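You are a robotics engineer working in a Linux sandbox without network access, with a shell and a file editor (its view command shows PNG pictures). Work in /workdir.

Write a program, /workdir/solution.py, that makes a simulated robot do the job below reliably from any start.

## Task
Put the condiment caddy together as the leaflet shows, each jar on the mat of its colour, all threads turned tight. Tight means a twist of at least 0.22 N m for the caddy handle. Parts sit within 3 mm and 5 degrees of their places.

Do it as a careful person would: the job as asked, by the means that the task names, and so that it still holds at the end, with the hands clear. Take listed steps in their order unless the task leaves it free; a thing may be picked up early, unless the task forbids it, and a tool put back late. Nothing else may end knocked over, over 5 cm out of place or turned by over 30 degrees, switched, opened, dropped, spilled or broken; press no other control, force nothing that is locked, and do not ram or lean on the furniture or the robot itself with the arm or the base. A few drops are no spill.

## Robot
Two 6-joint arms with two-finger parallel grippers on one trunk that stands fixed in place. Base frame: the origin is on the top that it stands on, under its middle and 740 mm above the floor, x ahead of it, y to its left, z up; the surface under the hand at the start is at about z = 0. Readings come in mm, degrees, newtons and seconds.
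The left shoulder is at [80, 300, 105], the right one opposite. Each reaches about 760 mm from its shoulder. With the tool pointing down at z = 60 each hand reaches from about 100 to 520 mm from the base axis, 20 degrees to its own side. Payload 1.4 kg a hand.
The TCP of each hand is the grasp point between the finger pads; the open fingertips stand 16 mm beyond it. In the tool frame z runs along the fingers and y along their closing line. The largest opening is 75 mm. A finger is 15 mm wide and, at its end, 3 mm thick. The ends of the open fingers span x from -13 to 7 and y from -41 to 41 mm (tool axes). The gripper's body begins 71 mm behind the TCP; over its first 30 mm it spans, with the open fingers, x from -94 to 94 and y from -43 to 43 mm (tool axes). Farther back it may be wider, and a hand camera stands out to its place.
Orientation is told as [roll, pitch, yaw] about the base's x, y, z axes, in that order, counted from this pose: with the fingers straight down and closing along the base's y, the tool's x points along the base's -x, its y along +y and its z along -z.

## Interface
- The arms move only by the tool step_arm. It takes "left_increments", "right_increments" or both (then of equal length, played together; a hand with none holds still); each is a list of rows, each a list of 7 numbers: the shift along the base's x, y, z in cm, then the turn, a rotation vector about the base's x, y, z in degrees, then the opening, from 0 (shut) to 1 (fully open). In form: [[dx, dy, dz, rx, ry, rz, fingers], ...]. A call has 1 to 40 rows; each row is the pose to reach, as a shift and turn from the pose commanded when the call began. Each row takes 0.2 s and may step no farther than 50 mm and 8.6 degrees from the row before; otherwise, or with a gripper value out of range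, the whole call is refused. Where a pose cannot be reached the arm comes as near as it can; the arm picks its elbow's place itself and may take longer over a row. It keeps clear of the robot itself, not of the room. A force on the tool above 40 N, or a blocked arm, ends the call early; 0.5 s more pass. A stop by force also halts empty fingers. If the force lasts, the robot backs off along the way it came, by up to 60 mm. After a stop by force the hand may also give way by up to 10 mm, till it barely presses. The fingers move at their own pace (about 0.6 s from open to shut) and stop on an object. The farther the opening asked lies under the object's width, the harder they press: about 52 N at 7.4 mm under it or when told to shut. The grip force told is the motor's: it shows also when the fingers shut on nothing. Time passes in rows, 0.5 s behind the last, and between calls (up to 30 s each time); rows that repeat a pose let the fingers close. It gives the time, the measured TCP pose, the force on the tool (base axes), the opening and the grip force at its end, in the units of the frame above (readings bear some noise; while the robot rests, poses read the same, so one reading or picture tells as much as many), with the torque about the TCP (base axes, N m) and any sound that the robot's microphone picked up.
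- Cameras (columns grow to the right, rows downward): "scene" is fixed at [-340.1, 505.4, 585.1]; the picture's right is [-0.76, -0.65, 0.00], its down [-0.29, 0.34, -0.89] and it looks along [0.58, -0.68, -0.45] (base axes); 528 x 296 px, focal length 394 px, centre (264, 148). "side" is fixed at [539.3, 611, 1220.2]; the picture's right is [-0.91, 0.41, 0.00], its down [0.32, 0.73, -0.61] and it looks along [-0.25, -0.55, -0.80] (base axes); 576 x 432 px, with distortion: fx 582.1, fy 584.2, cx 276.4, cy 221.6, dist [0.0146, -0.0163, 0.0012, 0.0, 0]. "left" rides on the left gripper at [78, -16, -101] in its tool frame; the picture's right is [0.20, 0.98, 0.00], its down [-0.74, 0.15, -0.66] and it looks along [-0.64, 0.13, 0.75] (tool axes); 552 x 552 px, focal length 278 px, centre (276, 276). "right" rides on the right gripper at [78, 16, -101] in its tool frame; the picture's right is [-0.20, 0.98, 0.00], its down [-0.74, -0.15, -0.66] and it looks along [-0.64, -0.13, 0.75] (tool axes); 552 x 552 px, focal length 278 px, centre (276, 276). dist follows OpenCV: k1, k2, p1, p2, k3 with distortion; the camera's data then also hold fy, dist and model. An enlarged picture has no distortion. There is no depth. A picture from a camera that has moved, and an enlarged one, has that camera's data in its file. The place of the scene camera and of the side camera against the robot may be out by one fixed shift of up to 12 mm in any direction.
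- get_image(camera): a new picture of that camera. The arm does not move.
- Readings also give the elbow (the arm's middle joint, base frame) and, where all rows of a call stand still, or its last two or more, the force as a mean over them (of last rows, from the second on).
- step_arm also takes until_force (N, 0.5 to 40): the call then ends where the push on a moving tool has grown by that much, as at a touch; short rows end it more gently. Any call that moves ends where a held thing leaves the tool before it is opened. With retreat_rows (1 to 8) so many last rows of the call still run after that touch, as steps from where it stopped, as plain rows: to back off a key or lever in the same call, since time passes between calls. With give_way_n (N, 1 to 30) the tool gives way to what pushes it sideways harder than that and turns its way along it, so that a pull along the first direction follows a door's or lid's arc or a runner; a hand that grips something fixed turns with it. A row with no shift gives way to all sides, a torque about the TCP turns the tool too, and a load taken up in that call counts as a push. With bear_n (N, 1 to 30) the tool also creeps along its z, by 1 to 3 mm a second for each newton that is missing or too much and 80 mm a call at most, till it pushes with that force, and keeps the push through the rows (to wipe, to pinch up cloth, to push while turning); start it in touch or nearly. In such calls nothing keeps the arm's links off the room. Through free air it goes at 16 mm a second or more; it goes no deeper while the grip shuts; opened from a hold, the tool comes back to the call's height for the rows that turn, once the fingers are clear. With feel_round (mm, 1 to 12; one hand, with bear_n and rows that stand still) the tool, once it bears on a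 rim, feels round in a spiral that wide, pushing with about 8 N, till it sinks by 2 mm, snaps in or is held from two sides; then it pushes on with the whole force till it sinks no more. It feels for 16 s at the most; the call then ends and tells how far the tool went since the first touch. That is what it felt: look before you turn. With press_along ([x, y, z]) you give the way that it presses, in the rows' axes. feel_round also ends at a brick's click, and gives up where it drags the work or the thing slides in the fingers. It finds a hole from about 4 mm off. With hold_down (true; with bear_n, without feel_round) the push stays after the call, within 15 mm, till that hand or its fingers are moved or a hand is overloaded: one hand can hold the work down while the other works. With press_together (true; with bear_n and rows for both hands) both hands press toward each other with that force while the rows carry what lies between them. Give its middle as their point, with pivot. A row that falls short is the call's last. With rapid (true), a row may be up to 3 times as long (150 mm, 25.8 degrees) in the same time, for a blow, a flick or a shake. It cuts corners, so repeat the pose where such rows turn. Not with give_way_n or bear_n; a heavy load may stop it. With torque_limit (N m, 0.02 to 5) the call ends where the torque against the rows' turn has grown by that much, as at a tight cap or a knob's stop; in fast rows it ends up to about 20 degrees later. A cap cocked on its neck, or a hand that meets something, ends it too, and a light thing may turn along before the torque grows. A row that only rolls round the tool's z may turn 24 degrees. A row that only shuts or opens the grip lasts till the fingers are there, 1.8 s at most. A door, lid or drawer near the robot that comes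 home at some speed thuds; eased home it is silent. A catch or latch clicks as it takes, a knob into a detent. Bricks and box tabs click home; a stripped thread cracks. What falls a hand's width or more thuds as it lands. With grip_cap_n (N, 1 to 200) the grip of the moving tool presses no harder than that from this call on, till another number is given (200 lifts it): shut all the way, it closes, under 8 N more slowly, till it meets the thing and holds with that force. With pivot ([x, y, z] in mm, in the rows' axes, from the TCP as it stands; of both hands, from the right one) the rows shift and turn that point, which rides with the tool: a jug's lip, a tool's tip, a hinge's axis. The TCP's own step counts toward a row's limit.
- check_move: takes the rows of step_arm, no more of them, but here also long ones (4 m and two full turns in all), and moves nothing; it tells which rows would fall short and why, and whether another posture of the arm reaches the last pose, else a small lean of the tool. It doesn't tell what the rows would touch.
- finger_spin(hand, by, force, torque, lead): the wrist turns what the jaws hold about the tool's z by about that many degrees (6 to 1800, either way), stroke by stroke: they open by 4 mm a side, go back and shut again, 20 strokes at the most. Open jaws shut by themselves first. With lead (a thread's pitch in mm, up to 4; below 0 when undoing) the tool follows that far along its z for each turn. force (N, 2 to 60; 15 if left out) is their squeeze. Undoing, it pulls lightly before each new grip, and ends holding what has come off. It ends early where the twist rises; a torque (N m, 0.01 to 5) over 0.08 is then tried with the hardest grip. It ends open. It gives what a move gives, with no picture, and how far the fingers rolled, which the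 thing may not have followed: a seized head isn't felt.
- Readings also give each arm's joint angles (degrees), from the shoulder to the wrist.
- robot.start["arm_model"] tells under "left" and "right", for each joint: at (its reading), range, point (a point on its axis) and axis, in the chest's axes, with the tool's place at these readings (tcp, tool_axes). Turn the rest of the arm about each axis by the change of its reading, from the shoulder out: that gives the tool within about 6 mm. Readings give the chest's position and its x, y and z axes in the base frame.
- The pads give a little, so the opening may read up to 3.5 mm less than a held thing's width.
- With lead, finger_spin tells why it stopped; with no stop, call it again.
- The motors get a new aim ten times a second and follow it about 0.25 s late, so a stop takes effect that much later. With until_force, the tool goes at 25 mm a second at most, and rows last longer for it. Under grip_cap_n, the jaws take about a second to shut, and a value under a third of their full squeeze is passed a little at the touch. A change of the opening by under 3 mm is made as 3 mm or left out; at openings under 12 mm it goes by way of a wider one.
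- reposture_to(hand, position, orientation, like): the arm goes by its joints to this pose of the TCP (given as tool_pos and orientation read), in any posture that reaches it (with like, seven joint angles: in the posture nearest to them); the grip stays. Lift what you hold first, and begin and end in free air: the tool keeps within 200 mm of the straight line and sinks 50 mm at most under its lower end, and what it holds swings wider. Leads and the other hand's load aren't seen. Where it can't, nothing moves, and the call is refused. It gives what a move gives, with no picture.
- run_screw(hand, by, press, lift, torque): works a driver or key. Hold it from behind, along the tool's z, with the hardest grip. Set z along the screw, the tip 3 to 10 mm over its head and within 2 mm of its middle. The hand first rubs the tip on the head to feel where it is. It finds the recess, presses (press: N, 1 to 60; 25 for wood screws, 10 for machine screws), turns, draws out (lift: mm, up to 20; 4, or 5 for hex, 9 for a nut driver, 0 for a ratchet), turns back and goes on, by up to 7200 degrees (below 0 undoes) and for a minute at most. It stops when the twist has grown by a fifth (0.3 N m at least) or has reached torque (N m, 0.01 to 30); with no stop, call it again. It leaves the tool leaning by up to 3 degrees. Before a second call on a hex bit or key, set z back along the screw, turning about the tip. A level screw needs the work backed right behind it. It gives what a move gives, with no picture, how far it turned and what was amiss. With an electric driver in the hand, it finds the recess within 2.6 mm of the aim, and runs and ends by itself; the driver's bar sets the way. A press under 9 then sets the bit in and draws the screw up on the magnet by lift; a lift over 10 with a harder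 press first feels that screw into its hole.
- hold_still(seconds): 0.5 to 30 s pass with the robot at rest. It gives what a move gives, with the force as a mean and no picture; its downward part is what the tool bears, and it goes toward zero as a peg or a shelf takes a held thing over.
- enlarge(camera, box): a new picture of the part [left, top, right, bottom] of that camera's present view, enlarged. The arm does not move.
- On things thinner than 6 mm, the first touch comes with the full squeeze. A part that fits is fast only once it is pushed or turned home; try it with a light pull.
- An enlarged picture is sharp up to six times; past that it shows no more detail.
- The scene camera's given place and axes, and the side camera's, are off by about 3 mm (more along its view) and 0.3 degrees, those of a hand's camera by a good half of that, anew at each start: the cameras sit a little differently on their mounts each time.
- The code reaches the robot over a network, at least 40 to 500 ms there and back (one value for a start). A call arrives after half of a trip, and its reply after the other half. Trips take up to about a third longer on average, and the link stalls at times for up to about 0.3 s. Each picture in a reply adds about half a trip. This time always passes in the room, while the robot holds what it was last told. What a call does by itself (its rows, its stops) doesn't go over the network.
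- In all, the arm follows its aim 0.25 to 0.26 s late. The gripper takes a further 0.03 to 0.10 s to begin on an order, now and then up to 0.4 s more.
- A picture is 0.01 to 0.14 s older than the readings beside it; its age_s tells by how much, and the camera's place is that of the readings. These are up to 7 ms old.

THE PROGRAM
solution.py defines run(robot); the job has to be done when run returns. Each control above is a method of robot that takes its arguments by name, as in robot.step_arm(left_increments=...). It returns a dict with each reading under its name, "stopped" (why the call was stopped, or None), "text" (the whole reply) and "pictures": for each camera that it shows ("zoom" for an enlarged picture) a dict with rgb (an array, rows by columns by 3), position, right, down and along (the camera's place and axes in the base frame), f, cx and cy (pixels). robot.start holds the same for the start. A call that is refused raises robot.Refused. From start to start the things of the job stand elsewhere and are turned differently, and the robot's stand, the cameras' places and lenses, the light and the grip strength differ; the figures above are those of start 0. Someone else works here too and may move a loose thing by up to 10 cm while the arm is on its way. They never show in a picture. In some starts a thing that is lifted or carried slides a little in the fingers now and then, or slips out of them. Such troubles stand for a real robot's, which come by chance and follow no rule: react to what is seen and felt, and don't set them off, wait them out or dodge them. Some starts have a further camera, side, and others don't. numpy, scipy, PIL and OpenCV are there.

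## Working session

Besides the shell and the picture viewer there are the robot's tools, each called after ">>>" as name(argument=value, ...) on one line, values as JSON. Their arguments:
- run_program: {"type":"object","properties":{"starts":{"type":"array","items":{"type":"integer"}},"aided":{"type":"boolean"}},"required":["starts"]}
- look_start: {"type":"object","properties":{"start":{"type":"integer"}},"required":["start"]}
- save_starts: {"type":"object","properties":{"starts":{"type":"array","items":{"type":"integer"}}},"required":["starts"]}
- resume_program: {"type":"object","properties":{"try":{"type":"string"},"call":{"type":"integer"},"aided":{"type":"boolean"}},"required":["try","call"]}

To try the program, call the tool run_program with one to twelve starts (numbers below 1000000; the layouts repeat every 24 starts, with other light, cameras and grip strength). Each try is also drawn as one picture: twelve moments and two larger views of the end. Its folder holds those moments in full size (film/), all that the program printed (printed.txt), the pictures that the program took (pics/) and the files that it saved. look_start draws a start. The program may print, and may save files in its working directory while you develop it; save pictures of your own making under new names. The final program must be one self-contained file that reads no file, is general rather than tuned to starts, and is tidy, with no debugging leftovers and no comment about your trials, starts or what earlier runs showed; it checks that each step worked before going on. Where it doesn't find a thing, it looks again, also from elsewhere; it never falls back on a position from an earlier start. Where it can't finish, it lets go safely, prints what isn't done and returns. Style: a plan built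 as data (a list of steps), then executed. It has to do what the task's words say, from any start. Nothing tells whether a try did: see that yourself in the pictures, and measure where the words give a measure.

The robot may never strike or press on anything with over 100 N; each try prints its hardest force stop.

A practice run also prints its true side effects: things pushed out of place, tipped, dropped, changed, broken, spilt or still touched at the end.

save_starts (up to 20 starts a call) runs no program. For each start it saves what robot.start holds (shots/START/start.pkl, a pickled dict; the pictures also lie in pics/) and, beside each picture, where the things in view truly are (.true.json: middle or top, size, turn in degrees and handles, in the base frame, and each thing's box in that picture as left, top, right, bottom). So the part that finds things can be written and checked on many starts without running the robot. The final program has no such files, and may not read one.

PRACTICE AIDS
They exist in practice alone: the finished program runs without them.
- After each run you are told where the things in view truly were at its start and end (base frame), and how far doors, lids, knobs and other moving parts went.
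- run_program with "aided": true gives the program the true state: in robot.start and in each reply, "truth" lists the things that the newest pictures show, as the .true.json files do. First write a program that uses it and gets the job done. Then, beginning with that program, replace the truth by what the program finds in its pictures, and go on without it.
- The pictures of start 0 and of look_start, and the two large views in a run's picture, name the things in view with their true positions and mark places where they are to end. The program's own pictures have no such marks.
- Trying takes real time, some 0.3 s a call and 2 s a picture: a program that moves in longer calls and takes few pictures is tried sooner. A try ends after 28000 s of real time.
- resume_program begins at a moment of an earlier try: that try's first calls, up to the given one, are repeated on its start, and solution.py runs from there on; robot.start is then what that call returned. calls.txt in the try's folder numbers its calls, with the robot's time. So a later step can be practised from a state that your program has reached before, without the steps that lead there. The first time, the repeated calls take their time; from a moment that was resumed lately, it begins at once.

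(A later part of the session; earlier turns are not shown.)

```bash
cd /workdir && cat src/f_planning*
```

```text
# ---------------------------------------------------------------- keeping clear

FAR = 30.0
TIGHT = 1.0
ABOVE_PARTS = 85.0
LINK = 35.0
KEEP_OUT = 72.0


@functools.lru_cache(None)
def skin(solid):
    """Points spread over a piece's surface."""
    spacing = 5 if solid.radius < 30 else 10
    points = [solid.corners]
    for a, b, c in solid.corners[ConvexHull(solid.corners).simplices]:
        count = int(max(np.linalg.norm([b - a, c - a, c - b], axis=1)) / spacing * 1.5) + 1
        shares = np.array([(i, j) for i in range(count + 1) for j in range(count + 1 - i)]) / count
        points.append(a + shares @ [b - a, c - a])
    points = np.concatenate(points)
    return points[np.unique((points / spacing).round(), axis=0, return_index=True)[1]]


@functools.lru_cache(None)
def skin_of(solids):
    return np.concatenate([skin(solid) for solid in solids if not solid.flat])


def links(arm, q):
    """The shoulder, the elbow and the two wrist joints."""
    angles = np.radians([90, q[1], q[1] + q[2] - ELBOW_ZERO, q[1] + q[2] + q[3]])
    steps = np.c_[np.sin(angles), 0 * angles, np.cos(angles)] * [[SHOULDER_OUT], [UPPER_ARM], [FOREARM], [WRIST]]
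    return carried(shift(arm_root(arm.side)) @ turn(Z, q[0]), np.cumsum(steps, axis=0))


def distance_to_line(points, start, end):
    share = np.clip((points - start) @ (end - start) / np.sum(np.square(end - start)), 0, 1)
    return np.linalg.norm(points - start - np.outer(share, end - start), axis=1).min()


class Obstacles:

    def __init__(self, things, pieces=()):
        pieces = [*pieces, *(piece for thing in things for piece in thing.pieces() if not piece[1].flat)]
        self.pieces = [(inverse(pose), solid) for pose, solid in pieces]
        self.middles = np.array([carried(pose, solid.middle) for pose, solid in pieces])
        self.radii = np.array([solid.radius for _, solid in pieces])

    def distance(self, points, limit=FAR):
        """How near the points come to any of them; the limit at most."""
        middle = (points.min(0) + points.max(0)) / 2
        reach = np.linalg.norm(points - middle, axis=1).max()
        for k in np.flatnonzero(np.linalg.norm(self.middles - middle, axis=1) < self.radii + reach + limit):
            into, solid = self.pieces[k]
            local = carried(into, points)
            near = np.all(np.abs(local - solid.middle) < solid.half + max(limit, 0), axis=1)
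            if near.any():
                limit = min(limit, solid.distance(local[near]).min())
        return limit


class Space:
    """The room that an arm has among some things, with the other arm in a posture."""

    def __init__(self, arm, things, other, posture):
        joints = links(other, posture)
        pieces = [(np.eye(4), capsule(a, b, 48)) for a, b in zip(joints, joints[1:])]
        pieces += [(other.tool_at(posture), solid) for solid in hand_solids(FULL_OPENING, other.side)]
        self.arm = arm
        self.for_hand = Obstacles(things + BODY, pieces)
        self.for_links = Obstacles([thing for thing in things + BODY if thing is not FEET[arm.side]], pieces)

    def clearance(self, q, opening, load=None, hold=None):
        """The narrowest gap that the arm leaves in a posture, and the height of its lowest point."""
        tool = self.arm.tool_at(q)
        solids = hand_solids(round(opening), self.arm.side)
        fingers, body = carried(tool, skin_of(solids[:-3])), carried(tool, skin_of(solids[-3:]))
        joints = links(self.arm, q)
        bones = np.concatenate([np.linspace(a, b, 8)[2:] for a, b in zip(joints, joints[1:])])
        gap = min(self.for_hand.distance(fingers), self.for_hand.distance(body, FAR + 3) - 3,
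                  self.for_links.distance(bones, FAR + LINK) - LINK, distance_to_line(body, *joints[:2]) - LINK - 5)
        lowest = min(fingers[:, 2].min(), body[:, 2].min() - 3)
        if load:
            points = carried(tool @ hold, skin_of(tuple(load.solids)))
            gap, lowest = min(gap, self.for_hand.distance(points)), min(lowest, points[:, 2].min())
        return gap, lowest

    def trespass(self, q, opening):
        """How far the hand comes into the zones round the arms' mounting plates, where the robot may hold it back."""
        hand = carried(self.arm.tool_at(q), skin_of(hand_solids(round(opening), self.arm.side)))
        middles = [arm_root(side) * (1, 1, 0) for side in SIDES.values()]
        return max(KEEP_OUT - min(distance_to_line(hand, middle - 75 * Y, middle + 75 * Y) for middle in middles), 0)


# ---------------------------------------------------------------- ways through the air

HIGH = (5, 75, 84)  # shoulder, elbow and wrist that hold the hand high above everything
POLAR_STEP = (5, 25, 20, 10, 10, 10)


def polar(arm, T):
    """A tool pose as bearing and distance from the arm's foot, height, yaw from that bearing, tilt and roll."""
    offset = T[:3, 3] - arm_root(arm.side)
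    yaw, roll = heading(T[:3, 1]) - 90, heading((math.hypot(*T[:2, 1]), T[2, 1]))
    ahead, _, up = T[:3, 2] @ (turn(Z, yaw) @ turn(X, roll))[:3, :3]
    return np.array([heading(offset), math.hypot(*offset[:2]), T[2, 3], wrapped(yaw - heading(offset)),
                     heading((-up, ahead)), roll])


def from_polar(arm, bearing, distance, height, yaw, tilt, roll=0.0):
    x, y, _ = arm_root(arm.side) + distance * turn(Z, bearing)[:3, 0]
    return standing(x, y, height, bearing + yaw) @ turn(X, roll) @ turn(Y, -tilt) @ FINGERS_DOWN


def ways(arm, goal, drawn_in, most_lean):
    """Lists of postures that lead to a goal posture: up, across (drawn in to a distance, if given) and down again."""
    @functools.lru_cache(None)
    def posture(*place):
        return arm.solve_leaning(from_polar(arm, *place), most_lean)

    def lifted(place, height):
        while height > place[2] and posture(*place[:2], height, *place[3:]) is None:
            height -= 10
        return *place[:2], max(height, place[2]), *place[3:]

    ends = [tuple(polar(arm, T)) for T in (arm.tool, arm.tool_at(goal))]
    tried = set()
    for height in (0, 130, 170, 210, 250, 290):
        vias = [lifted((end[0], drawn_in, 0, 0, end[4], 0), max(height, 130)) for end in ends] if drawn_in else []
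        corners = (ends[0], lifted(ends[0], height), *vias, lifted(ends[1], height), ends[1])
        if corners not in tried:
            tried.add(corners)
            counts = np.ceil(np.abs(np.diff(corners, axis=0) / POLAR_STEP).max(1)).astype(int)
            places = [place for a, b, count in zip(corners, corners[1:], counts)
                      for place in np.linspace(a, b, count + 1)[1:]]
            postures = [posture(*place) for place in places[:-1]]
            if all(q is not None for q in postures):
                yield postures + [goal]


def ways_by_joints(arm, goal):
    """The same by even turns of the joints: straight to the goal or, with an empty hand, by way of a high posture."""
    yield list(np.linspace(arm.q, goal, 25)[1:])
    for swing in () if arm.load else (arm.q[0], 0, goal[0]):
        high = np.array([swing, *HIGH, 0, 0])
        yield [*np.linspace(arm.q, high, 17)[1:], *np.linspace(high, goal, 17)[1:]]


def route(space, goal):
    """The way to a posture that is shortest for the room that it leaves."""
    arm = space.arm
    load = arm.load and arm.load.kind
    gap_at = functools.partial(space.clearance, opening=max(arm.opening, arm.width), load=load, hold=arm.hold)
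    at_ends = min(gap_at(arm.q)[0], gap_at(goal)[0])
    best, best_cost, best_gap = None, math.inf, -math.inf
    most_lean = 10 if load in JARS.values() else 30
    families = [ways(arm, goal, drawn_in, most_lean) for drawn_in in (None, 330, 240, 170, 120)]
    for family in [*families, ways_by_joints(arm, goal)]:
        if best_gap > min(15.0, at_ends - 1):
            break
        for postures in family:
            cost, narrowest = 0.0, FAR
            for before, q in zip([arm.q] + postures, postures):
                gap, lowest = gap_at(q)
                move = step_between(forward(arm.side, before), forward(arm.side, q))
                exposed = np.linalg.norm(move[:2]) + np.linalg.norm(move[3:]) * 2
                risk = 150 / max(gap, 1) - 150 / FAR + 0.06 * max(ABOVE_PARTS - lowest, 0)
                cost += abs(move[2]) * (0.6 + 0.1 * risk) + exposed * (1 + risk)
                narrowest = min(narrowest, gap)
                if gap < min(4.0, at_ends - 0.5) or lowest < TIGHT or np.abs(q - before).max() > 45 or cost > best_cost:
                    break
            else:
                best, best_cost, best_gap = postures, cost, narrowest
    if best is None:
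        raise Trouble(f"the {arm.name} arm finds no clear way")
    return best


# ---------------------------------------------------------------- choosing a grasp

SPARE_OPENING = 13.0
TAKE_RISE = 28.0
SINK = 2.0
CRAMPED = 12.0


@dataclass
class Seat:
    """A place for a thing, given on a support (None: on the table).  Going in, it passes rims at these heights."""
    support: Thing
    local: np.ndarray
    rims: tuple = (0,)
    spin: int = ROUND
    cranked: bool = False

    @property
    def pose(self):
        return self.support.pose @ self.local if self.support else self.local

    def bears(self, thing):
        x, y, z = (inverse(self.pose) @ thing.pose)[:3, 3]
        return self.support is not None and math.hypot(x, y) < 4 and -7 < z < 3 and lean(thing.pose) < 6

    def turned(self):
        return [replace(self, local=self.local @ T) for T in turned(360, self.spin)]


@dataclass
class Carry:
    """An arm's way to bring a thing, which lies at `take`, to a seat.  `hold` is its pose in the tool's frame."""
    cost: float
    arm: Arm = None
    thing: Thing = None
    hold: np.ndarray = None
    width: float = None
    take: np.ndarray = None
    seat: Seat = None


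def opening_for(width):
    return width + min(SPARE_OPENING, width - 3)


def gripping(height, yaw, tilt):
    """How the tool grips an upright thing at the origin, with its fingertips down at a height."""
    tool = tool_pose(height * Z, yaw, tilt) @ shift(0, 0, -8)
    return raised(tool, height - carried(tool, [(7, 0, 16), (-5, 0, 16)])[:, 2].min())


def grasps(thing, tilts, anyhow):
    """The ways to hold a thing so as to stand it up, or anyhow; each with the width that is gripped and the poses
    that the thing can be said to have."""
    kind, pose = thing.kind, thing.pose
    if thing.upright():
        for tilt, yaw in itertools.product(tilts, kind.faces):
            yield inverse(gripping(kind.grip, yaw, tilt)), kind.width, [pose @ T for T in turned(360, kind.spin)]
        return
    floor = thing.underside() + 1.5 if thing.underside() > 10 else 0.0
    ends = [pose] + [pose @ shift(0, 0, PILLAR_LENGTH) @ turn(X, 180)] * (kind is PILLAR)
    for end, tilt in itertools.product(ends, range(-10, 41, 10)) if anyhow and kind is PILLAR else []:
        tool = shift(thing.middle()) @ gripping(-6, heading(end[:3, 2]) + 90, tilt)
        yield inverse(tool) @ pose, PILLAR_LENGTH, [pose]
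    waists = kind.waists if anyhow else kind.waists[:1]
    for pose, (height, width), roll in itertools.product(ends, waists, (0, 12, -12, 22, -22)):
        point = carried(pose, height * Z)
        dip = (opening_for(width) / 2 + 3) * math.sin(math.radians(abs(roll)))
        depth = min(point[2] - floor - SINK - dip, 13)
        for tilt, yaw in itertools.product(range(-35, 56, 5), (0, 180)) if depth + SINK > 2 else []:
            tool = shift(point) @ gripping(-depth, heading(pose[:3, 2]) + yaw, tilt)
            tool = shift(point) @ turn(pose[:3, 2], roll) @ shift(-point) @ tool
            yield inverse(tool) @ pose, width, [pose]


def awkwardness(space, tool, rise):
    """The cost of coming down on a tool pose from `rise` higher, obstacles aside, and the postures that it takes."""
    arm = space.arm
    postures = []
    for solve, height in ((arm.solve, 0), (arm.solve, rise), (arm.solve_leaning, rise + 30)):
        postures.append(solve(raised(tool, height)))
        if postures[-1] is None:
            return math.inf, []
    yaw, tilt, roll = np.abs(polar(arm, tool)[3:])
    margin = min(map(slack, postures[:2]))
    failed = sum(np.linalg.norm(step_between(tool, each)) < 25 for each in arm.failures)
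    stretch = max(60 - postures[0][2], 0) / 8
    return yaw / 60 + (tilt / 25) ** 2 + roll / 12 + stretch + max(5 - margin, 0) + 3 * failed, postures


def best_stance(space, tools, opening, rise, bound=math.inf):
    """The cost and the number of the easiest of some tool poses; the cost is infinite if none stays under a bound."""
    best = (math.inf, 0)
    for (cost, postures), number in sorted(zip((awkwardness(space, tool, rise) for tool in tools), itertools.count()),
                                           key=lambda entry: entry[0][0]):
        if cost >= bound:
            break
        gaps, heights = zip(*(space.clearance(q, opening) for q in postures))
        if min(gaps + heights) >= TIGHT:
            cost += 20 / min(gaps) - 20 / FAR + space.trespass(postures[0], opening) / 2
            if cost < bound:
                bound, best = cost, (cost, number)
    return best


def free_arc(space, tool, centre, opening):
    """From which angle to which the tool can swing round an upright axis."""
    def free(angle):
        q = space.arm.solve(swung(tool, centre, angle), 3)
        return q is not None and space.clearance(q, opening)[0] > 3

    return [[0, *itertools.takewhile(free, range(step, 25 * step, step))][-1] for step in (-5, 5)]


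def best_seating(space, hold, width, seat, bound=math.inf):
    """The cost of putting a held thing on a seat, and that seat turned the easiest way."""
    seats, opening = seat.turned(), width + SPARE_OPENING
    tools = [each.pose @ inverse(hold) for each in seats]
    cost, number = best_stance(space, tools, opening, seat.rims[0] + 8, bound)
    if seat.cranked and cost < bound:
        low, high = free_arc(space, tools[number], seat.pose[:3, 3], opening)
        cost += CRAMPED * (high - low < 90 and not low <= wrapped(-number * seat.spin) <= high)
    return cost, seats[number]


def best_carry(space, thing, seat, tilts, bound=math.inf):
    """An arm's easiest way to bring a thing to a seat; its cost is infinite if none stays under a bound."""
    best = Carry(math.inf)
    for hold, width, poses in grasps(thing, tilts, lean(seat.pose) > 45):
        tools = [pose @ inverse(hold) for pose in poses]
        cost, number = best_stance(space, tools, opening_for(width), TAKE_RISE, bound)
        if cost < bound and Obstacles([Thing(thing.kind, hold)]).distance(skin_of(hand_solids(width + 6, 0)), 1) > 0:
            more, turned_seat = best_seating(space, hold, width, seat, bound - cost)
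            if cost + more < bound:
                bound = cost + more
                best = Carry(bound, space.arm, thing, hold, width, poses[number], turned_seat)
    return best
```

```bash
cd /workdir && cat src/g_bench*
```

```text
# ---------------------------------------------------------------- knowing where everything is

SURVEY = [(-65, 1), (-30, 1), (5, 1), (40, 1), (75, 1), (60, -1), (25, -1), (-10, -1), (-45, -1), (-75, -1)]
SURVEY_SHIFTS = (0, -12, 12)
CAMERA, SIGHT = np.array([78, 0, -101]), np.array([-0.35, 0, 0.93])
ALL_ROUND = [(245, 0, 12), (240, 60, 8), (230, 105, 0), (280, 0, 30), (240, -60, 8), (230, -105, 0)]
CLOSE = [(240, 70, 5), (240, 0, 10), (240, -70, 5)]
WIDE = [(330, 95, 5), (330, 0, 0), (330, -95, 5), (330, -95, -20)]
STOCK = {LEAFLET: 1, PLATE: 1, RACK: 1, SPOON: 4, HANDLE: 1, LID: 4, **dict.fromkeys(JARS.values(), 1), PILLAR: 4}
FLOORS = (0, 12, BASE_TOP, 40, PLATE_SEAT + PLATE_TOP)
CLEARER = 0.1
STEADY = np.array([0.1, 0.6, 0.1, 0.7, 0.08, 3])
SLID = np.array([0.1, 0.6, 3, 0.7, 0.08, 3])
SWUNG = np.array([0.8, 0.6, 3, 0.7, 3, 3])


def parked(arm):
    return np.array([85.0 * arm.side, 25, 45, 84, 0, 0])


class Bench:
    """The two arms and the things on the table.  `caddy` lists the base and the parts that are on it."""

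    def __init__(self, robot):
        self.arms = [Arm(robot, name) for name in SIDES]
        self.things = []
        self.caddy = []
        self.survey_shifts = itertools.cycle(SURVEY_SHIFTS)

    def other(self, arm):
        return self.arms[1 - self.arms.index(arm)]

    def others(self, thing):
        return [each for each in self.things if each is not thing]

    def loose(self):
        held = [arm.load for arm in self.arms]
        return [thing for thing in self.things if thing not in self.caddy + held and thing.kind is not LEAFLET]

    def missing(self, kind):
        return STOCK[kind] - sum(thing.kind is kind for thing in self.things)

    def space(self, arm):
        return Space(arm, self.others(arm.load), self.other(arm), self.other(arm).q)

    def go(self, arm, posture):
        if posture is None:
            raise Trouble(f"the {arm.name} arm cannot reach its goal")
        for _ in range(3):
            arm.sweep(route(self.space(arm), posture), 30 if arm.load else 45)
            if not arm.fell_short:
                break
        if math.dist(arm.tool[:3, 3], arm.tool_at(posture)[:3, 3]) > 25:
            raise Trouble(f"the {arm.name} arm has been held back")

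    def park(self, arm):
        if np.abs(arm.q - parked(arm)).max() > 3:
            self.go(arm, parked(arm))

    # ------------------------------------------------------------ taking pictures

    def survey(self):
        """Pictures of the whole table from high above it, each time from slightly different places."""
        views, shift_by = [], next(self.survey_shifts)
        for arm in self.arms:
            self.park(self.other(arm))
            arm.opening = 0
            up_high = False
            for swing, way in np.multiply(SURVEY, arm.side):
                posture = np.array([swing + shift_by * arm.side, *HIGH, 25 * way, -100.0 * way])
                with contextlib.suppress(Trouble):
                    if up_high:
                        arm.sweep([posture], 45)
                    else:
                        self.go(arm, posture)
                    up_high = True
                    views.append(arm.look())
        return views

    def glances(self, place, stances, arm=None):
        """Pictures of a place at some ranges, yaws and tilts; more slanted or a little beyond it where need be."""
        arm = arm or self.arms[int(place[1] < 0)]
        self.park(self.other(arm))
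        arm.opening = 0
        space, views = self.space(arm), []
        outward = standing(*place, heading(place - arm_root(arm.side)))
        for span, yaw, tilt in stances:
            tool = tool_pose(0 * Z, yaw, tilt) @ shift(-CAMERA - span * SIGHT)
            for beyond, slant in itertools.product((0, 50, 100, 150), range(0, 46, 5)):
                posture = arm.solve(outward @ shift(beyond * X) @ turn(Y, -slant) @ tool, 2)
                if posture is not None and space.clearance(posture, 0)[0] > 20:
                    with contextlib.suppress(Trouble):
                        self.go(arm, posture)
                        views.append(arm.look())
                    break
        return views

    # ------------------------------------------------------------ finding things

    def get_bearings(self):
        """Find the base and the tall things round it, calibrate both arms on the base from close by, and take stock."""
        def settle_base():
            self.caddy = [Thing(BASE, calibrate(self.arms, records))]
            self.things = list(self.caddy)
            for view in views:
                view.camera = view.camera_with(view.arm.errors)
            return self.caddy[0].pose

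        for arm in self.arms:
            arm.opening = 0
            arm.rise(120)
            arm.sweep([parked(arm)])
        views, records = [], []
        for _ in SURVEY_SHIFTS:
            views = self.survey()
            records += [base_record(view, found) for view in views for found in [base_in(view)] if found]
            if len(records) >= 2:
                break
        else:
            raise Trouble("the base is nowhere to be seen")
        base = settle_base()
        self.add_missing(views, [LEAFLET, RACK, SPOON])
        for arm in self.arms[::-1]:
            close = self.glances(carried(base, BASE_TOP * Z), ALL_ROUND, arm)
            records += [base_record(view, found) for view in close for found in [base_in(view, base)] if found]
            views += close
        settle_base()
        self.take_stock(views)

    def shown(self, views, thing, fixed=False):
        """How well pictures show a thing near its pose, which they correct unless it is fixed; 1 if none has it."""
        others = self.others(thing)
        views = best_views(views, thing, others, 3)
        seen = thing if fixed else Thing(thing.kind, fit(views, thing, others, leeway(thing)).pose)
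        spread = np.minimum(leeway(thing), 2)
        quality = max((fit([view], seen, others, spread, (3, 2)).quality for view in views), default=1)
        if quality > thing.kind.faint:
            self.move(thing, seen.pose)
        return quality

    def guesses(self, views, kind, hints):
        """Where a missing thing may be: on the table or in the rack; with hints, also there or on other things."""
        floors, levels, count = FLOORS if hints else [0], list(kind.rests), 4
        slopes = (0, 20, -20) if hints and kind in (SPOON, HANDLE) else (0,)
        if kind in JARS.values():
            floors, levels, count = floors[::2], levels if hints else levels[:1], 12
        found = [Thing(kind, hint.pose) for hint in hints if hint.kind is kind]
        found += [Thing(kind, rack.pose @ hole) for rack in self.things if rack.kind is RACK and kind is SPOON
                  for hole in RACK_HOLES]
        for floor, level in itertools.product(floors, levels):
            free = (thing for pose in sightings(views, kind, level, self.things, floor)
                    for thing in resting(Thing(kind, pose), self.things, slopes))
            found += itertools.islice(free, count if floor else 6 + self.missing(kind))
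        return found

    def add_best(self, ranked):
        """Add the best candidate whose place is free.  Returns it with its mark and its rivals, in a list."""
        ranked[:] = [pair for pair in ranked if not overlapping(pair[1], self.things)]
        self.things += [thing for _, thing in ranked[:1]]
        return [(mark, thing, ranked) for mark, thing in ranked[:1]]

    def add_missing(self, views, kinds, hints=()):
        added = []
        for kind in filter(self.missing, kinds):
            ranked = candidates(views, self.guesses(views, kind, hints), self.things, bool(hints))
            for _ in range(self.missing(kind)):
                added += self.add_best(ranked)
        return added

    def look_for(self, views, hints):
        """Forget the things that have gone from their places, and add missing ones that show clearly, at once or
        from close by.  Returns the doubtful ones with their marks."""
        gone = [thing for thing in self.loose() if self.shown(views, thing) < POSSIBLE]
        self.things = [thing for thing in self.things if thing not in gone]
        added, doubtful = self.add_missing(views, STOCK, hints), []
        for mark, thing, ranked in added:
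            if thing.kind is LEAFLET or not hints and mark > thing.kind.sure:
                continue
            rivals = [thing] + [each for _, each in ranked if each is not thing and overlapping(each, [thing])][:2]
            close = self.glances(thing.middle(), CLOSE)
            self.things.remove(thing)
            mark, found = (candidates(views + close, rivals, self.things, bool(hints)) or [(0, thing)])[0]
            if mark > thing.kind.sure:
                self.things.append(found)
            else:
                doubtful.append((mark, found))
                ranked[:] = [pair for pair in ranked if not overlapping(pair[1], [thing])]
                added += self.add_best(ranked)
        return doubtful

    def take_stock(self, views, hints=()):
        """Look for what is missing in some pictures, then on the whole table; in the end the likeliest has to do."""
        doubtful = self.look_for(views, hints)
        if any(map(self.missing, STOCK)):
            doubtful += self.look_for(self.survey(), hints)
        for mark, thing in sorted(doubtful, key=lambda pair: -pair[0]):
            if self.missing(thing.kind) and mark > POSSIBLE and not overlapping(thing, self.things):
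                self.things.append(thing)

    def find_caddy(self, views):
        """Make sure of the caddy's place, and follow it if it has been pushed away."""
        top = self.guide(self.caddy[0])
        if self.shown(views, top) > top.kind.faint + CLEARER:
            return
        others, yaw = [thing for thing in self.things if thing not in self.caddy], heading(top.pose[:3, 0])
        for pose in itertools.islice(sightings(views, top.kind, min(top.kind.rests), others, top.pose[2, 3]), 3):
            found = fit(views, Thing(top.kind, pose), others, reaches=(8, 5, 3, 2))
            if found.quality > top.kind.faint + CLEARER:
                yaw += wrapped(heading(found.pose[:3, 0]) - yaw, top.kind.spin)
                return self.move(top, standing(*found.pose[:3, 3], yaw))

    def search(self, doubted, goal):
        """Find some things anew, starting where they were and were to go, and see what they have knocked off."""
        hints, places = [*doubted, goal], []
        for hint in hints:
            if all(apart(hint.pose, place) > 120 for place in places):
                places.append(hint.pose)
        views = [view for place in places for view in self.glances(place[:3, 3] * (1, 1, 0) + 25 * Z, WIDE)]
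        self.things = [thing for thing in self.things if thing not in doubted]
        self.find_caddy(views)
        self.take_stock(views, hints)
        exposed = (LID, SPOON) if self.guide(self.caddy[0]).kind is PLATE else (PILLAR,)
        knocked = [part for part in self.caddy
                   if part.kind in exposed and self.shown(views, part, True) < part.kind.faint]
        if knocked:
            self.caddy = [part for part in self.caddy if part not in knocked]
            self.things = [thing for thing in self.things if thing not in knocked]
            self.take_stock(views, knocked)

    # ------------------------------------------------------------ keeping track of them

    def guide(self, support):
        """The part by which a support is best seen: the ring plate, once that covers the base."""
        return next((thing for thing in self.caddy if thing.kind is PLATE and support in self.caddy), support)

    def move(self, thing, pose):
        """Note a new pose of a thing.  The caddy moves as a whole, and the rack with its spoons."""
        group = self.caddy if thing in self.caddy else [thing]
        if thing.kind is RACK:
            group += [spoon for spoon in filter(in_hole, self.loose()) if apart(spoon.pose, thing.pose) < 105]
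        change = pose @ inverse(thing.pose)
        for each in group:
            each.pose = change @ each.pose

    def refresh(self, view, thing, span=10):
        """Correct a thing's pose by a picture."""
        spans = dict.fromkeys(("roll", "pitch") if in_hole(thing) else ("x", "y"), range(-span, span + 1))
        result = refit(view, thing, self.others(thing), leeway(thing), shift(thing.pose[:3, 3]), [spans])
        if result.quality < thing.kind.faint:
            raise Trouble(f"the {thing.kind.name} is not where it should be")
        self.move(thing, result.pose)

    def follow(self, view, support):
        """Correct a support's pose, if a picture shows enough of it."""
        guide = self.guide(support)
        if len(view.outline(guide, self.others(guide)).points) >= 25:
            self.refresh(view, guide)

    def locate(self, view, thing, span=10):
        """Correct a loose thing's pose; first that of the rack, if it stands in it."""
        for rack in self.things:
            if rack.kind is RACK and in_hole(thing) and apart(thing.pose, rack.pose) < 105:
                self.follow(view, rack)
        self.refresh(view, thing, span)

    def refresh_hold(self, view, jolted):
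        """See whether the thing in the hand has slid, or swung if it is heavy or has been jolted."""
        arm = view.arm
        if arm.width < EMPTY:
            raise Trouble(f"the {arm.load.kind.name} has slipped out of the hand")
        tool = arm.tool
        frame = standing(*tool[:3, 3], heading(tool[:3, 1]) - 90)
        swings = np.arange(-15, 15.1, 1.5)
        spread, scans = SLID, [dict(z=range(-27, 8))]
        if jolted or arm.load.kind in (PLATE, HANDLE):
            spread, scans = SWUNG, [dict(z=range(-27, 8), pitch=swings)]
        if arm.load.kind is PLATE:
            scans.insert(0, dict(z=range(-12, 4, 3), pitch=swings[7:14], yaw=swings))
        others = self.others(arm.load)
        steady = fit([view], arm.load, others, STEADY, (3, 2), frame)
        moved = refit(view, arm.load, others, spread, frame, scans)
        result = moved if moved.quality > steady.quality + 0.08 else steady
        if result.quality > POSSIBLE:
            arm.hold, arm.load.pose = inverse(tool) @ result.pose, result.pose
```

```bash
cd /workdir && cat src/h_job*
```

```text
# ---------------------------------------------------------------- the work

ANY_TILT = (0, 10, 20, 30, 40, 50)
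EASY, DETOUR, HOPELESS = 7.0, 3.0, 15.0
PRESS, TOO_DEEP = 3.0, 9.0
TRIES = 20
TIGHTENING, THREAD = 0.55, 4.5
WOBBLES = [(0, 0, 0), (-2.5, 0, 1.5), (2.5, 0, -1.5), (-5, 0, 0), (5, 0, 0), (0, 2.5, 0), (0, -2.5, 0)]


@dataclass
class Step:
    """Put a part on its seat on the base.  Going in, it passes rims at these heights above the seat."""
    text: str
    kind: Kind
    seat: np.ndarray
    rims: tuple
    tilts: tuple = ANY_TILT
    then: object = None


class Crank:
    """A hand's strokes round the upright axis of a seat.  Angles count from where the hand was at first."""

    def __init__(self, space, seat):
        self.arm = arm = space.arm
        self.origin, self.centre = arm.tool, seat.pose[:3, 3]
        self.opening = arm.width + SPARE_OPENING + 5
        self.low, self.high = free_arc(space, self.origin, self.centre, self.opening)

    @property
    def angle(self):
        return wrapped(heading(self.arm.tool[:3, 1]) - heading(self.origin[:3, 1]))

    def tool_at(self, angle, height):
        return swung(raised(self.origin, height - self.origin[2, 3]), self.centre, angle)

    def swing(self, angle, height=None, **options):
        height = self.arm.tool[2, 3] if height is None else height
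        poses = [self.tool_at(each, height) for each in np.linspace(self.angle, angle, 9)[1:]]
        return self.arm.sweep(self.arm.through(poses), **options)

    def regrip(self, angle, lower=0.0):
        """Let go, swing to an angle and take hold again."""
        arm, height = self.arm, self.origin[2, 3] - lower
        thing, arm.load = arm.load, None
        arm.grip(self.opening)
        self.swing(angle, height)
        arm.settle(self.tool_at(angle, height), 2.0)
        arm.grip(0)
        arm.load, arm.hold = thing, inverse(arm.tool) @ thing.pose


class Job(Bench):

    def __init__(self, robot):
        super().__init__(robot)
        self.carry = None
        self.placed = {}
        self.tries = collections.Counter()

    def undone(self):
        return [step for step in PLAN if self.placed.get(step.text) not in self.caddy]

    # ------------------------------------------------------------ choosing

    def easiest(self, things, seat, tilts, bound=math.inf, stand_in=None):
        """The easiest way to bring one of some things to a seat."""
        best = Carry(math.inf)
        for thing, arm in itertools.product(things, self.arms):
            space = Space(arm, self.others(stand_in or thing), self.other(arm), parked(self.other(arm)))
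            carry = best_carry(space, thing, seat, tilts, min(bound, best.cost))
            best = carry if carry.cost < best.cost else best
        return best

    def clearings(self, thing, radius, near):
        """Free places on the table, the handiest first."""
        obstacles = Obstacles(self.others(thing) + BODY)
        rated, chosen = [], []
        for place in [tuple(near), *itertools.product(range(150, 421, 30), range(-360, 361, 30))]:
            room = obstacles.distance(np.array([(*place, 5.0), (*place, 60)]), radius + 90) - radius
            if room > 20:
                rated.append((math.dist(place, near) + 6000 / room, place))
        for _, place in sorted(rated):
            if len(chosen) < 8 and all(math.dist(place, each) > 80 for each in chosen):
                chosen.append(place)
        return chosen

    def spots(self, thing, near):
        """Free seats where a thing can stand for a while."""
        if thing.kind is not SPOON:
            radius = 135 if thing.kind is PLATE else 25
            return [Seat(None, shift(x, y, 0)) for x, y in self.clearings(thing, radius, near)]
        others = self.others(thing)
        seats = [Seat(rack, hole, (RACK_TOP - hole[2, 3],))
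                 for rack in others if rack.kind is RACK for hole in RACK_HOLES]
        return [seat for seat in seats if all(apart(seat.pose, other.pose) > 15 for other in filter(in_hole, others))]

    def rearranging(self, thing):
        """A carry that lays a thing down where there is room to stand it up; a lid so that it tips back on its plug."""
        best = Carry(math.inf)
        slope = 55 if thing.kind is LID else 90
        level = Thing(thing.kind, turn(unit(np.cross(Z, thing.pose[:3, 2])), slope - lean(thing.pose)) @ thing.pose)
        centred = shift(*-level.middle()[:2], -level.underside()) @ level.pose
        places = self.clearings(thing, 60, (300, thing.pose[1, 3] / 2))[:3]
        for (x, y), yaw in itertools.product(places, range(0, 360, 45)):
            seat = Seat(None, standing(x, y, 0, yaw) @ centred, spin=thing.kind.spin)
            carry = self.easiest([thing], seat, ANY_TILT, best.cost)
            best = carry if carry.arm else best
        return best

    def making_room(self, places, wanted):
        """A carry that takes another part out of the way of some places."""
        def nearness(thing):
            return Obstacles([thing]).distance(np.array(places), 90)

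        for thing in sorted((each for each in self.loose() if each.kind not in (wanted, RACK)), key=nearness):
            if nearness(thing) < 90:
                carries = [self.easiest([thing], spot, ANY_TILT) for spot in self.spots(thing, thing.pose[:2, 3])
                           if min(math.dist(spot.pose[:3, 3], place) for place in places) > 150]
                if any(carry.arm for carry in carries):
                    return min(carries, key=lambda carry: carry.cost)
        return Carry(math.inf)

    def choose(self, step, seat):
        """The next carry for a step: to the seat itself, or to a spot from where that is easier."""
        things = [thing for thing in self.loose() if thing.kind is step.kind]
        if not things:
            raise Trouble(f"no {step.kind.name} is seen")
        onto_base = inverse(seat.support.pose)
        things = [thing for thing in things if np.abs(carried(onto_base, thing.middle())[:2]).max() < 100] or things
        best = self.easiest([thing for thing in things if thing.upright() or step.tilts is ANY_TILT], seat, step.tilts)
        bound = best.cost - DETOUR
        for thing in things if best.cost > EASY else []:
            for spot in self.spots(thing, (thing.pose[:2, 3] + seat.pose[:2, 3]) / 2):
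                carry = self.easiest([thing], spot, ANY_TILT, bound)
                if carry.arm:
                    there = Thing(step.kind, carry.seat.pose)
                    onward = self.easiest([there], seat, step.tilts, bound - carry.cost, thing)
                    if onward.arm:
                        best, bound = carry, carry.cost + onward.cost
        for thing in things:
            if best.cost > HOPELESS and not thing.upright():
                best = min(best, self.rearranging(thing), key=lambda carry: carry.cost)
        if not best.arm:
            best = self.making_room([thing.middle() for thing in things] + [seat.pose[:3, 3]], step.kind)
        if not best.arm:
            raise Trouble(f"no hand can bring a {step.kind.name} to its place")
        return best

    # ------------------------------------------------------------ handling

    def take(self, carry):
        arm, thing = carry.arm, carry.thing
        thing.pose = carry.take
        sink = 0.0 if thing.upright() else SINK

        def grasp(height=0.0):
            return raised(thing.pose @ inverse(carry.hold), height)

        self.park(self.other(arm))
        arm.opening = opening_for(carry.width)
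        self.go(arm, arm.solve_leaning(grasp(TAKE_RISE + 30)))
        self.locate(arm.look(), thing)
        arm.glide([grasp(TAKE_RISE + 15), grasp(TAKE_RISE)])
        if arm.lower(grasp(), sink) > SHORT + 1:
            raise Trouble(f"the fingers do not get round the {thing.kind.name}")
        with contextlib.suppress(Trouble):
            self.locate(arm.look(), thing, 4)
        arm.settle(grasp(-sink), 1.5)
        arm.grip(0)
        if thing.kind is SPOON and carry.width == SPOON.width and abs(arm.width - BOWL_DEPTH) < 2:
            self.note_flat_bowl(carry)
        elif not -5 < arm.width - carry.width < 5:
            arm.grip(opening_for(carry.width))
            raise Trouble(f"the grip on the {thing.kind.name} failed")
        arm.load, arm.hold = thing, inverse(arm.tool) @ thing.pose
        arm.hold[1, 3] -= carried(arm.hold, inverse(arm.hold)[2, 3] * Z)[1]

    def note_flat_bowl(self, carry):
        """A spoon's bowl has turned flat between the pads: see which way, and turn its seat to match."""
        views, spoon = [carry.arm.look()], carry.thing
        quarter = max((turn(Z, 90), turn(Z, -90)),
                      key=lambda T: fit(views, Thing(SPOON, spoon.pose @ T), self.others(spoon), SWUNG).quality)
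        spoon.pose, carry.seat.local = spoon.pose @ quarter, carry.seat.local @ quarter

    def lift(self, arm):
        width, up = arm.width, arm.load.pose[:3, 2] if arm.load.upright() else Z
        arm.slide(shift(TAKE_RISE * up) @ arm.tool, 8)
        self.refresh_hold(arm.look(), not arm.load.upright())
        if arm.width < width - 5:
            raise Trouble(f"the {arm.load.kind.name} has slid out of its grip")

    def aim(self, arm, seat, jolted=False):
        view = arm.look()
        self.refresh_hold(view, jolted)
        if seat.support:
            self.follow(view, seat.support)

    def put(self, arm, seat):
        """Bring the thing in the hand down on a seat.  Where it lands on a rim, try again a little to the side."""
        thing, rim, wobble = arm.load, seat.rims[0], WOBBLES[0]

        def goal(height):
            tool = raised(seat.pose @ inverse(arm.hold), height)
            aside = turn(Z, heading(tool[:3, 1]) - 90)[:3, :2] @ wobble[:2]
            return stepped(tool, np.r_[aside, 0, 0, wobble[2]])

        self.go(arm, arm.solve_leaning(goal(rim + 24)))
        self.aim(arm, seat)
        for wobble in WOBBLES:
            arm.slide(goal(rim + 8), 6)
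            arm.settle(goal(rim + 8), 2.5)
            self.aim(arm, seat, any(wobble) and thing.kind is not SPOON)
            arm.slide(goal(rim + 3), 6)
            arm.settle(goal(rim + 3), 1.0)
            stages = [each - 6 for each in seat.rims if 12 < each <= rim] + [0]
            if all(-TOO_DEEP < arm.lower(goal(stage), PRESS) < SHORT for stage in stages) or not seat.support:
                return
            height = thing.pose[2, 3] - seat.pose[2, 3]
            rim = min((each for each in seat.rims if each > height - 8), default=seat.rims[0])
        raise Trouble(f"the {thing.kind.name} does not go in")

    def let_go(self, arm, thing, seat):
        arm.load = None
        thing.pose = seat.pose @ turn(Z, heading((inverse(seat.pose) @ thing.pose)[:, 0]))
        arm.grip(arm.width + 1 + SPARE_OPENING)
        arm.rise(60)

    def check(self, arm, thing, seat):
        """See that a thing has stayed where it was put."""
        view = arm.look()
        if seat.support and thing.kind is not PLATE:
            self.follow(view, seat.support)
        self.refresh(view, thing, 4)
        if seat.support and not seat.bears(thing):
            raise Trouble(f"the {thing.kind.name} is off its seat")

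    def empty(self, arm):
        """Get clear of whatever the hand has met, and set down what it still holds: upright, or else as it hangs."""
        thing = arm.load
        if thing and arm.width > EMPTY and thing.underside() < ROD_TOP and arm.held_down():
            arm.load = None
            arm.grip(arm.width + 1 + SPARE_OPENING)
        arm.rise(40)
        if arm.load and arm.width < EMPTY:
            self.things.remove(thing)
            arm.load = None
        if not arm.load:
            return
        space, here = self.space(arm), thing.pose[:2, 3]
        seats = self.spots(thing, here) + [Seat(None, shift(*(place - here), -thing.underside()) @ thing.pose)
                                           for place in self.clearings(thing, 60, here)]
        for seat in seats:
            cost, seat = best_seating(space, arm.hold, arm.width + 1, seat)
            if cost < math.inf and arm.width > EMPTY:
                with contextlib.suppress(Trouble):
                    self.put(arm, seat)
                    return self.let_go(arm, thing, seat)
        raise Trouble(f"the {thing.kind.name} could not be set down")

    # ------------------------------------------------------------ turning a part on its seat

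    def twist(self, arm, seat):
        """Turn a spoon until it faces the same way as the base; its bowl can be gripped anew every quarter turn."""
        spoon, crank = arm.load, Crank(self.space(arm), seat)

        def amiss():
            return wrapped(heading(seat.support.pose[:3, 0]) - heading(spoon.pose[:3, 0]))

        for _ in range(5):
            if crank.low <= crank.angle + amiss() <= crank.high or crank.high - crank.low < 90:
                break
            way = math.copysign(1, amiss())
            crank.swing(crank.high if way > 0 else crank.low)
            crank.regrip(crank.angle - 90 * way)
        for _ in range(2):
            if abs(amiss()) > 1.5:
                crank.swing(np.clip(crank.angle + amiss(), crank.low, crank.high))

    def screw(self, arm, seat):
        """Start the handle's thread, try it with a pull, and turn it until two strokes in a row end at the torque."""
        crank = Crank(self.space(arm), seat)
        if crank.high - crank.low < 40:
            raise Trouble("the hand has no room to turn the handle")
        for _ in range(3):
            arm.slide(crank.tool_at(crank.angle, crank.origin[2, 3] - 5), 3)
            crank.swing(crank.low)
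            if arm.held_down():
                break
            crank.swing(crank.high)
        else:
            raise Trouble("the handle's thread does not catch")
        stops = 0
        for _ in range(7 * 360 // (crank.high - crank.low)):
            crank.regrip(crank.high, 3)
            if arm.width < HANDLE.width - 6:
                raise Trouble("the grip on the handle failed")
            stops = stops + 1 if crank.swing(crank.low, torque_limit=TIGHTENING) else 0
            if stops == 2:
                seat.local = raised(seat.local, -THREAD)
                return
        raise Trouble("the handle does not get tight")

    # ------------------------------------------------------------ one step of the plan

    def attempt(self, step, seat):
        """Carry a part to its seat or nearer to it."""
        self.carry = None
        self.carry = carry = self.choose(step, seat)
        arm, thing, reached = carry.arm, carry.thing, carry.seat
        home = reached.support is seat.support
        self.take(carry)
        if not reached.bears(thing):
            self.lift(arm)
            self.put(arm, reached)
        if home and step.then:
            step.then(self, arm, reached)
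        self.let_go(arm, thing, reached)
        self.check(arm, thing, reached)
        if home:
            self.caddy.append(thing)
            self.placed[step.text] = thing

    def recover(self, step, seat):
        """After a failed attempt: mark the poses that were tried, empty the hand and find out how things stand."""
        carry, doubted = self.carry, [thing for thing in self.loose() if thing.kind is step.kind]
        if carry:
            carry.arm.failures += [pose @ inverse(carry.hold) for pose in (carry.take, carry.seat.pose)]
            self.empty(carry.arm)
            doubted = [carry.thing]
        self.search(doubted, Thing(step.kind, seat.pose))

    def do(self, step):
        """Work at a step until it is done, or until an earlier one is seen to have come undone."""
        seat = Seat(self.caddy[0], step.seat, step.rims, ROUND if step.then else step.kind.spin, bool(step.then))
        for arm in self.arms:
            arm.failures = []
        action, count = self.attempt, len(self.caddy)
        while len(self.caddy) == count:
            self.tries[step.text] += 1
            if self.tries[step.text] > TRIES:
                raise Trouble(f"{step.text} has been tried too often")
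            try:
                action(step, seat)
                action = self.attempt
            except Trouble as trouble:
                print(f"{step.text}: {trouble}; looking again")
                action = self.recover

    def withdraw(self):
        """Set down whatever is still held, and bring both hands clear."""
        for arm in self.arms:
            for _ in range(3):
                with contextlib.suppress(Trouble):
                    if arm.load:
                        self.empty(arm)
                    self.park(arm)


PLAN = [
    *[Step(f"pillar {n}", PILLAR, shift(x, y, BASE_TOP - 9), (9,)) for n, (x, y) in enumerate(SIDE_SOCKETS, 1)],
    Step("ring plate", PLATE, shift(0, 0, PLATE_SEAT), (ROD_TOP - PLATE_SEAT, 9)),
    *[Step(f"{name} jar", JARS[name], shift(x, y, BASE_TOP), (33,)) for name, ((x, y), _) in MATS.items()],
    *[Step(f"lid on the {name} jar", LID, shift(x, y, BASE_TOP + 63.5), (6.5,)) for name, ((x, y), _) in MATS.items()],
    *[Step(f"spoon {n}", SPOON, shift(x, y, BASE_TOP - 10), (43, 10), then=Job.twist)
      for n, (x, y) in enumerate(CORNER_SOCKETS, 1)],
    Step("handle", HANDLE, shift(0, 0, ROD_TOP - 8.5), (8.5,), (30,), Job.screw),
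]


def run(robot):
    job = Job(robot)
    try:
        job.get_bearings()
        while job.undone():
            job.do(job.undone()[0])
        print("The caddy is put together.")
    except Trouble as trouble:
        print(f"Giving up: {trouble}.  Not done: " + ", ".join(step.text for step in job.undone()))
    finally:
        job.withdraw()
```

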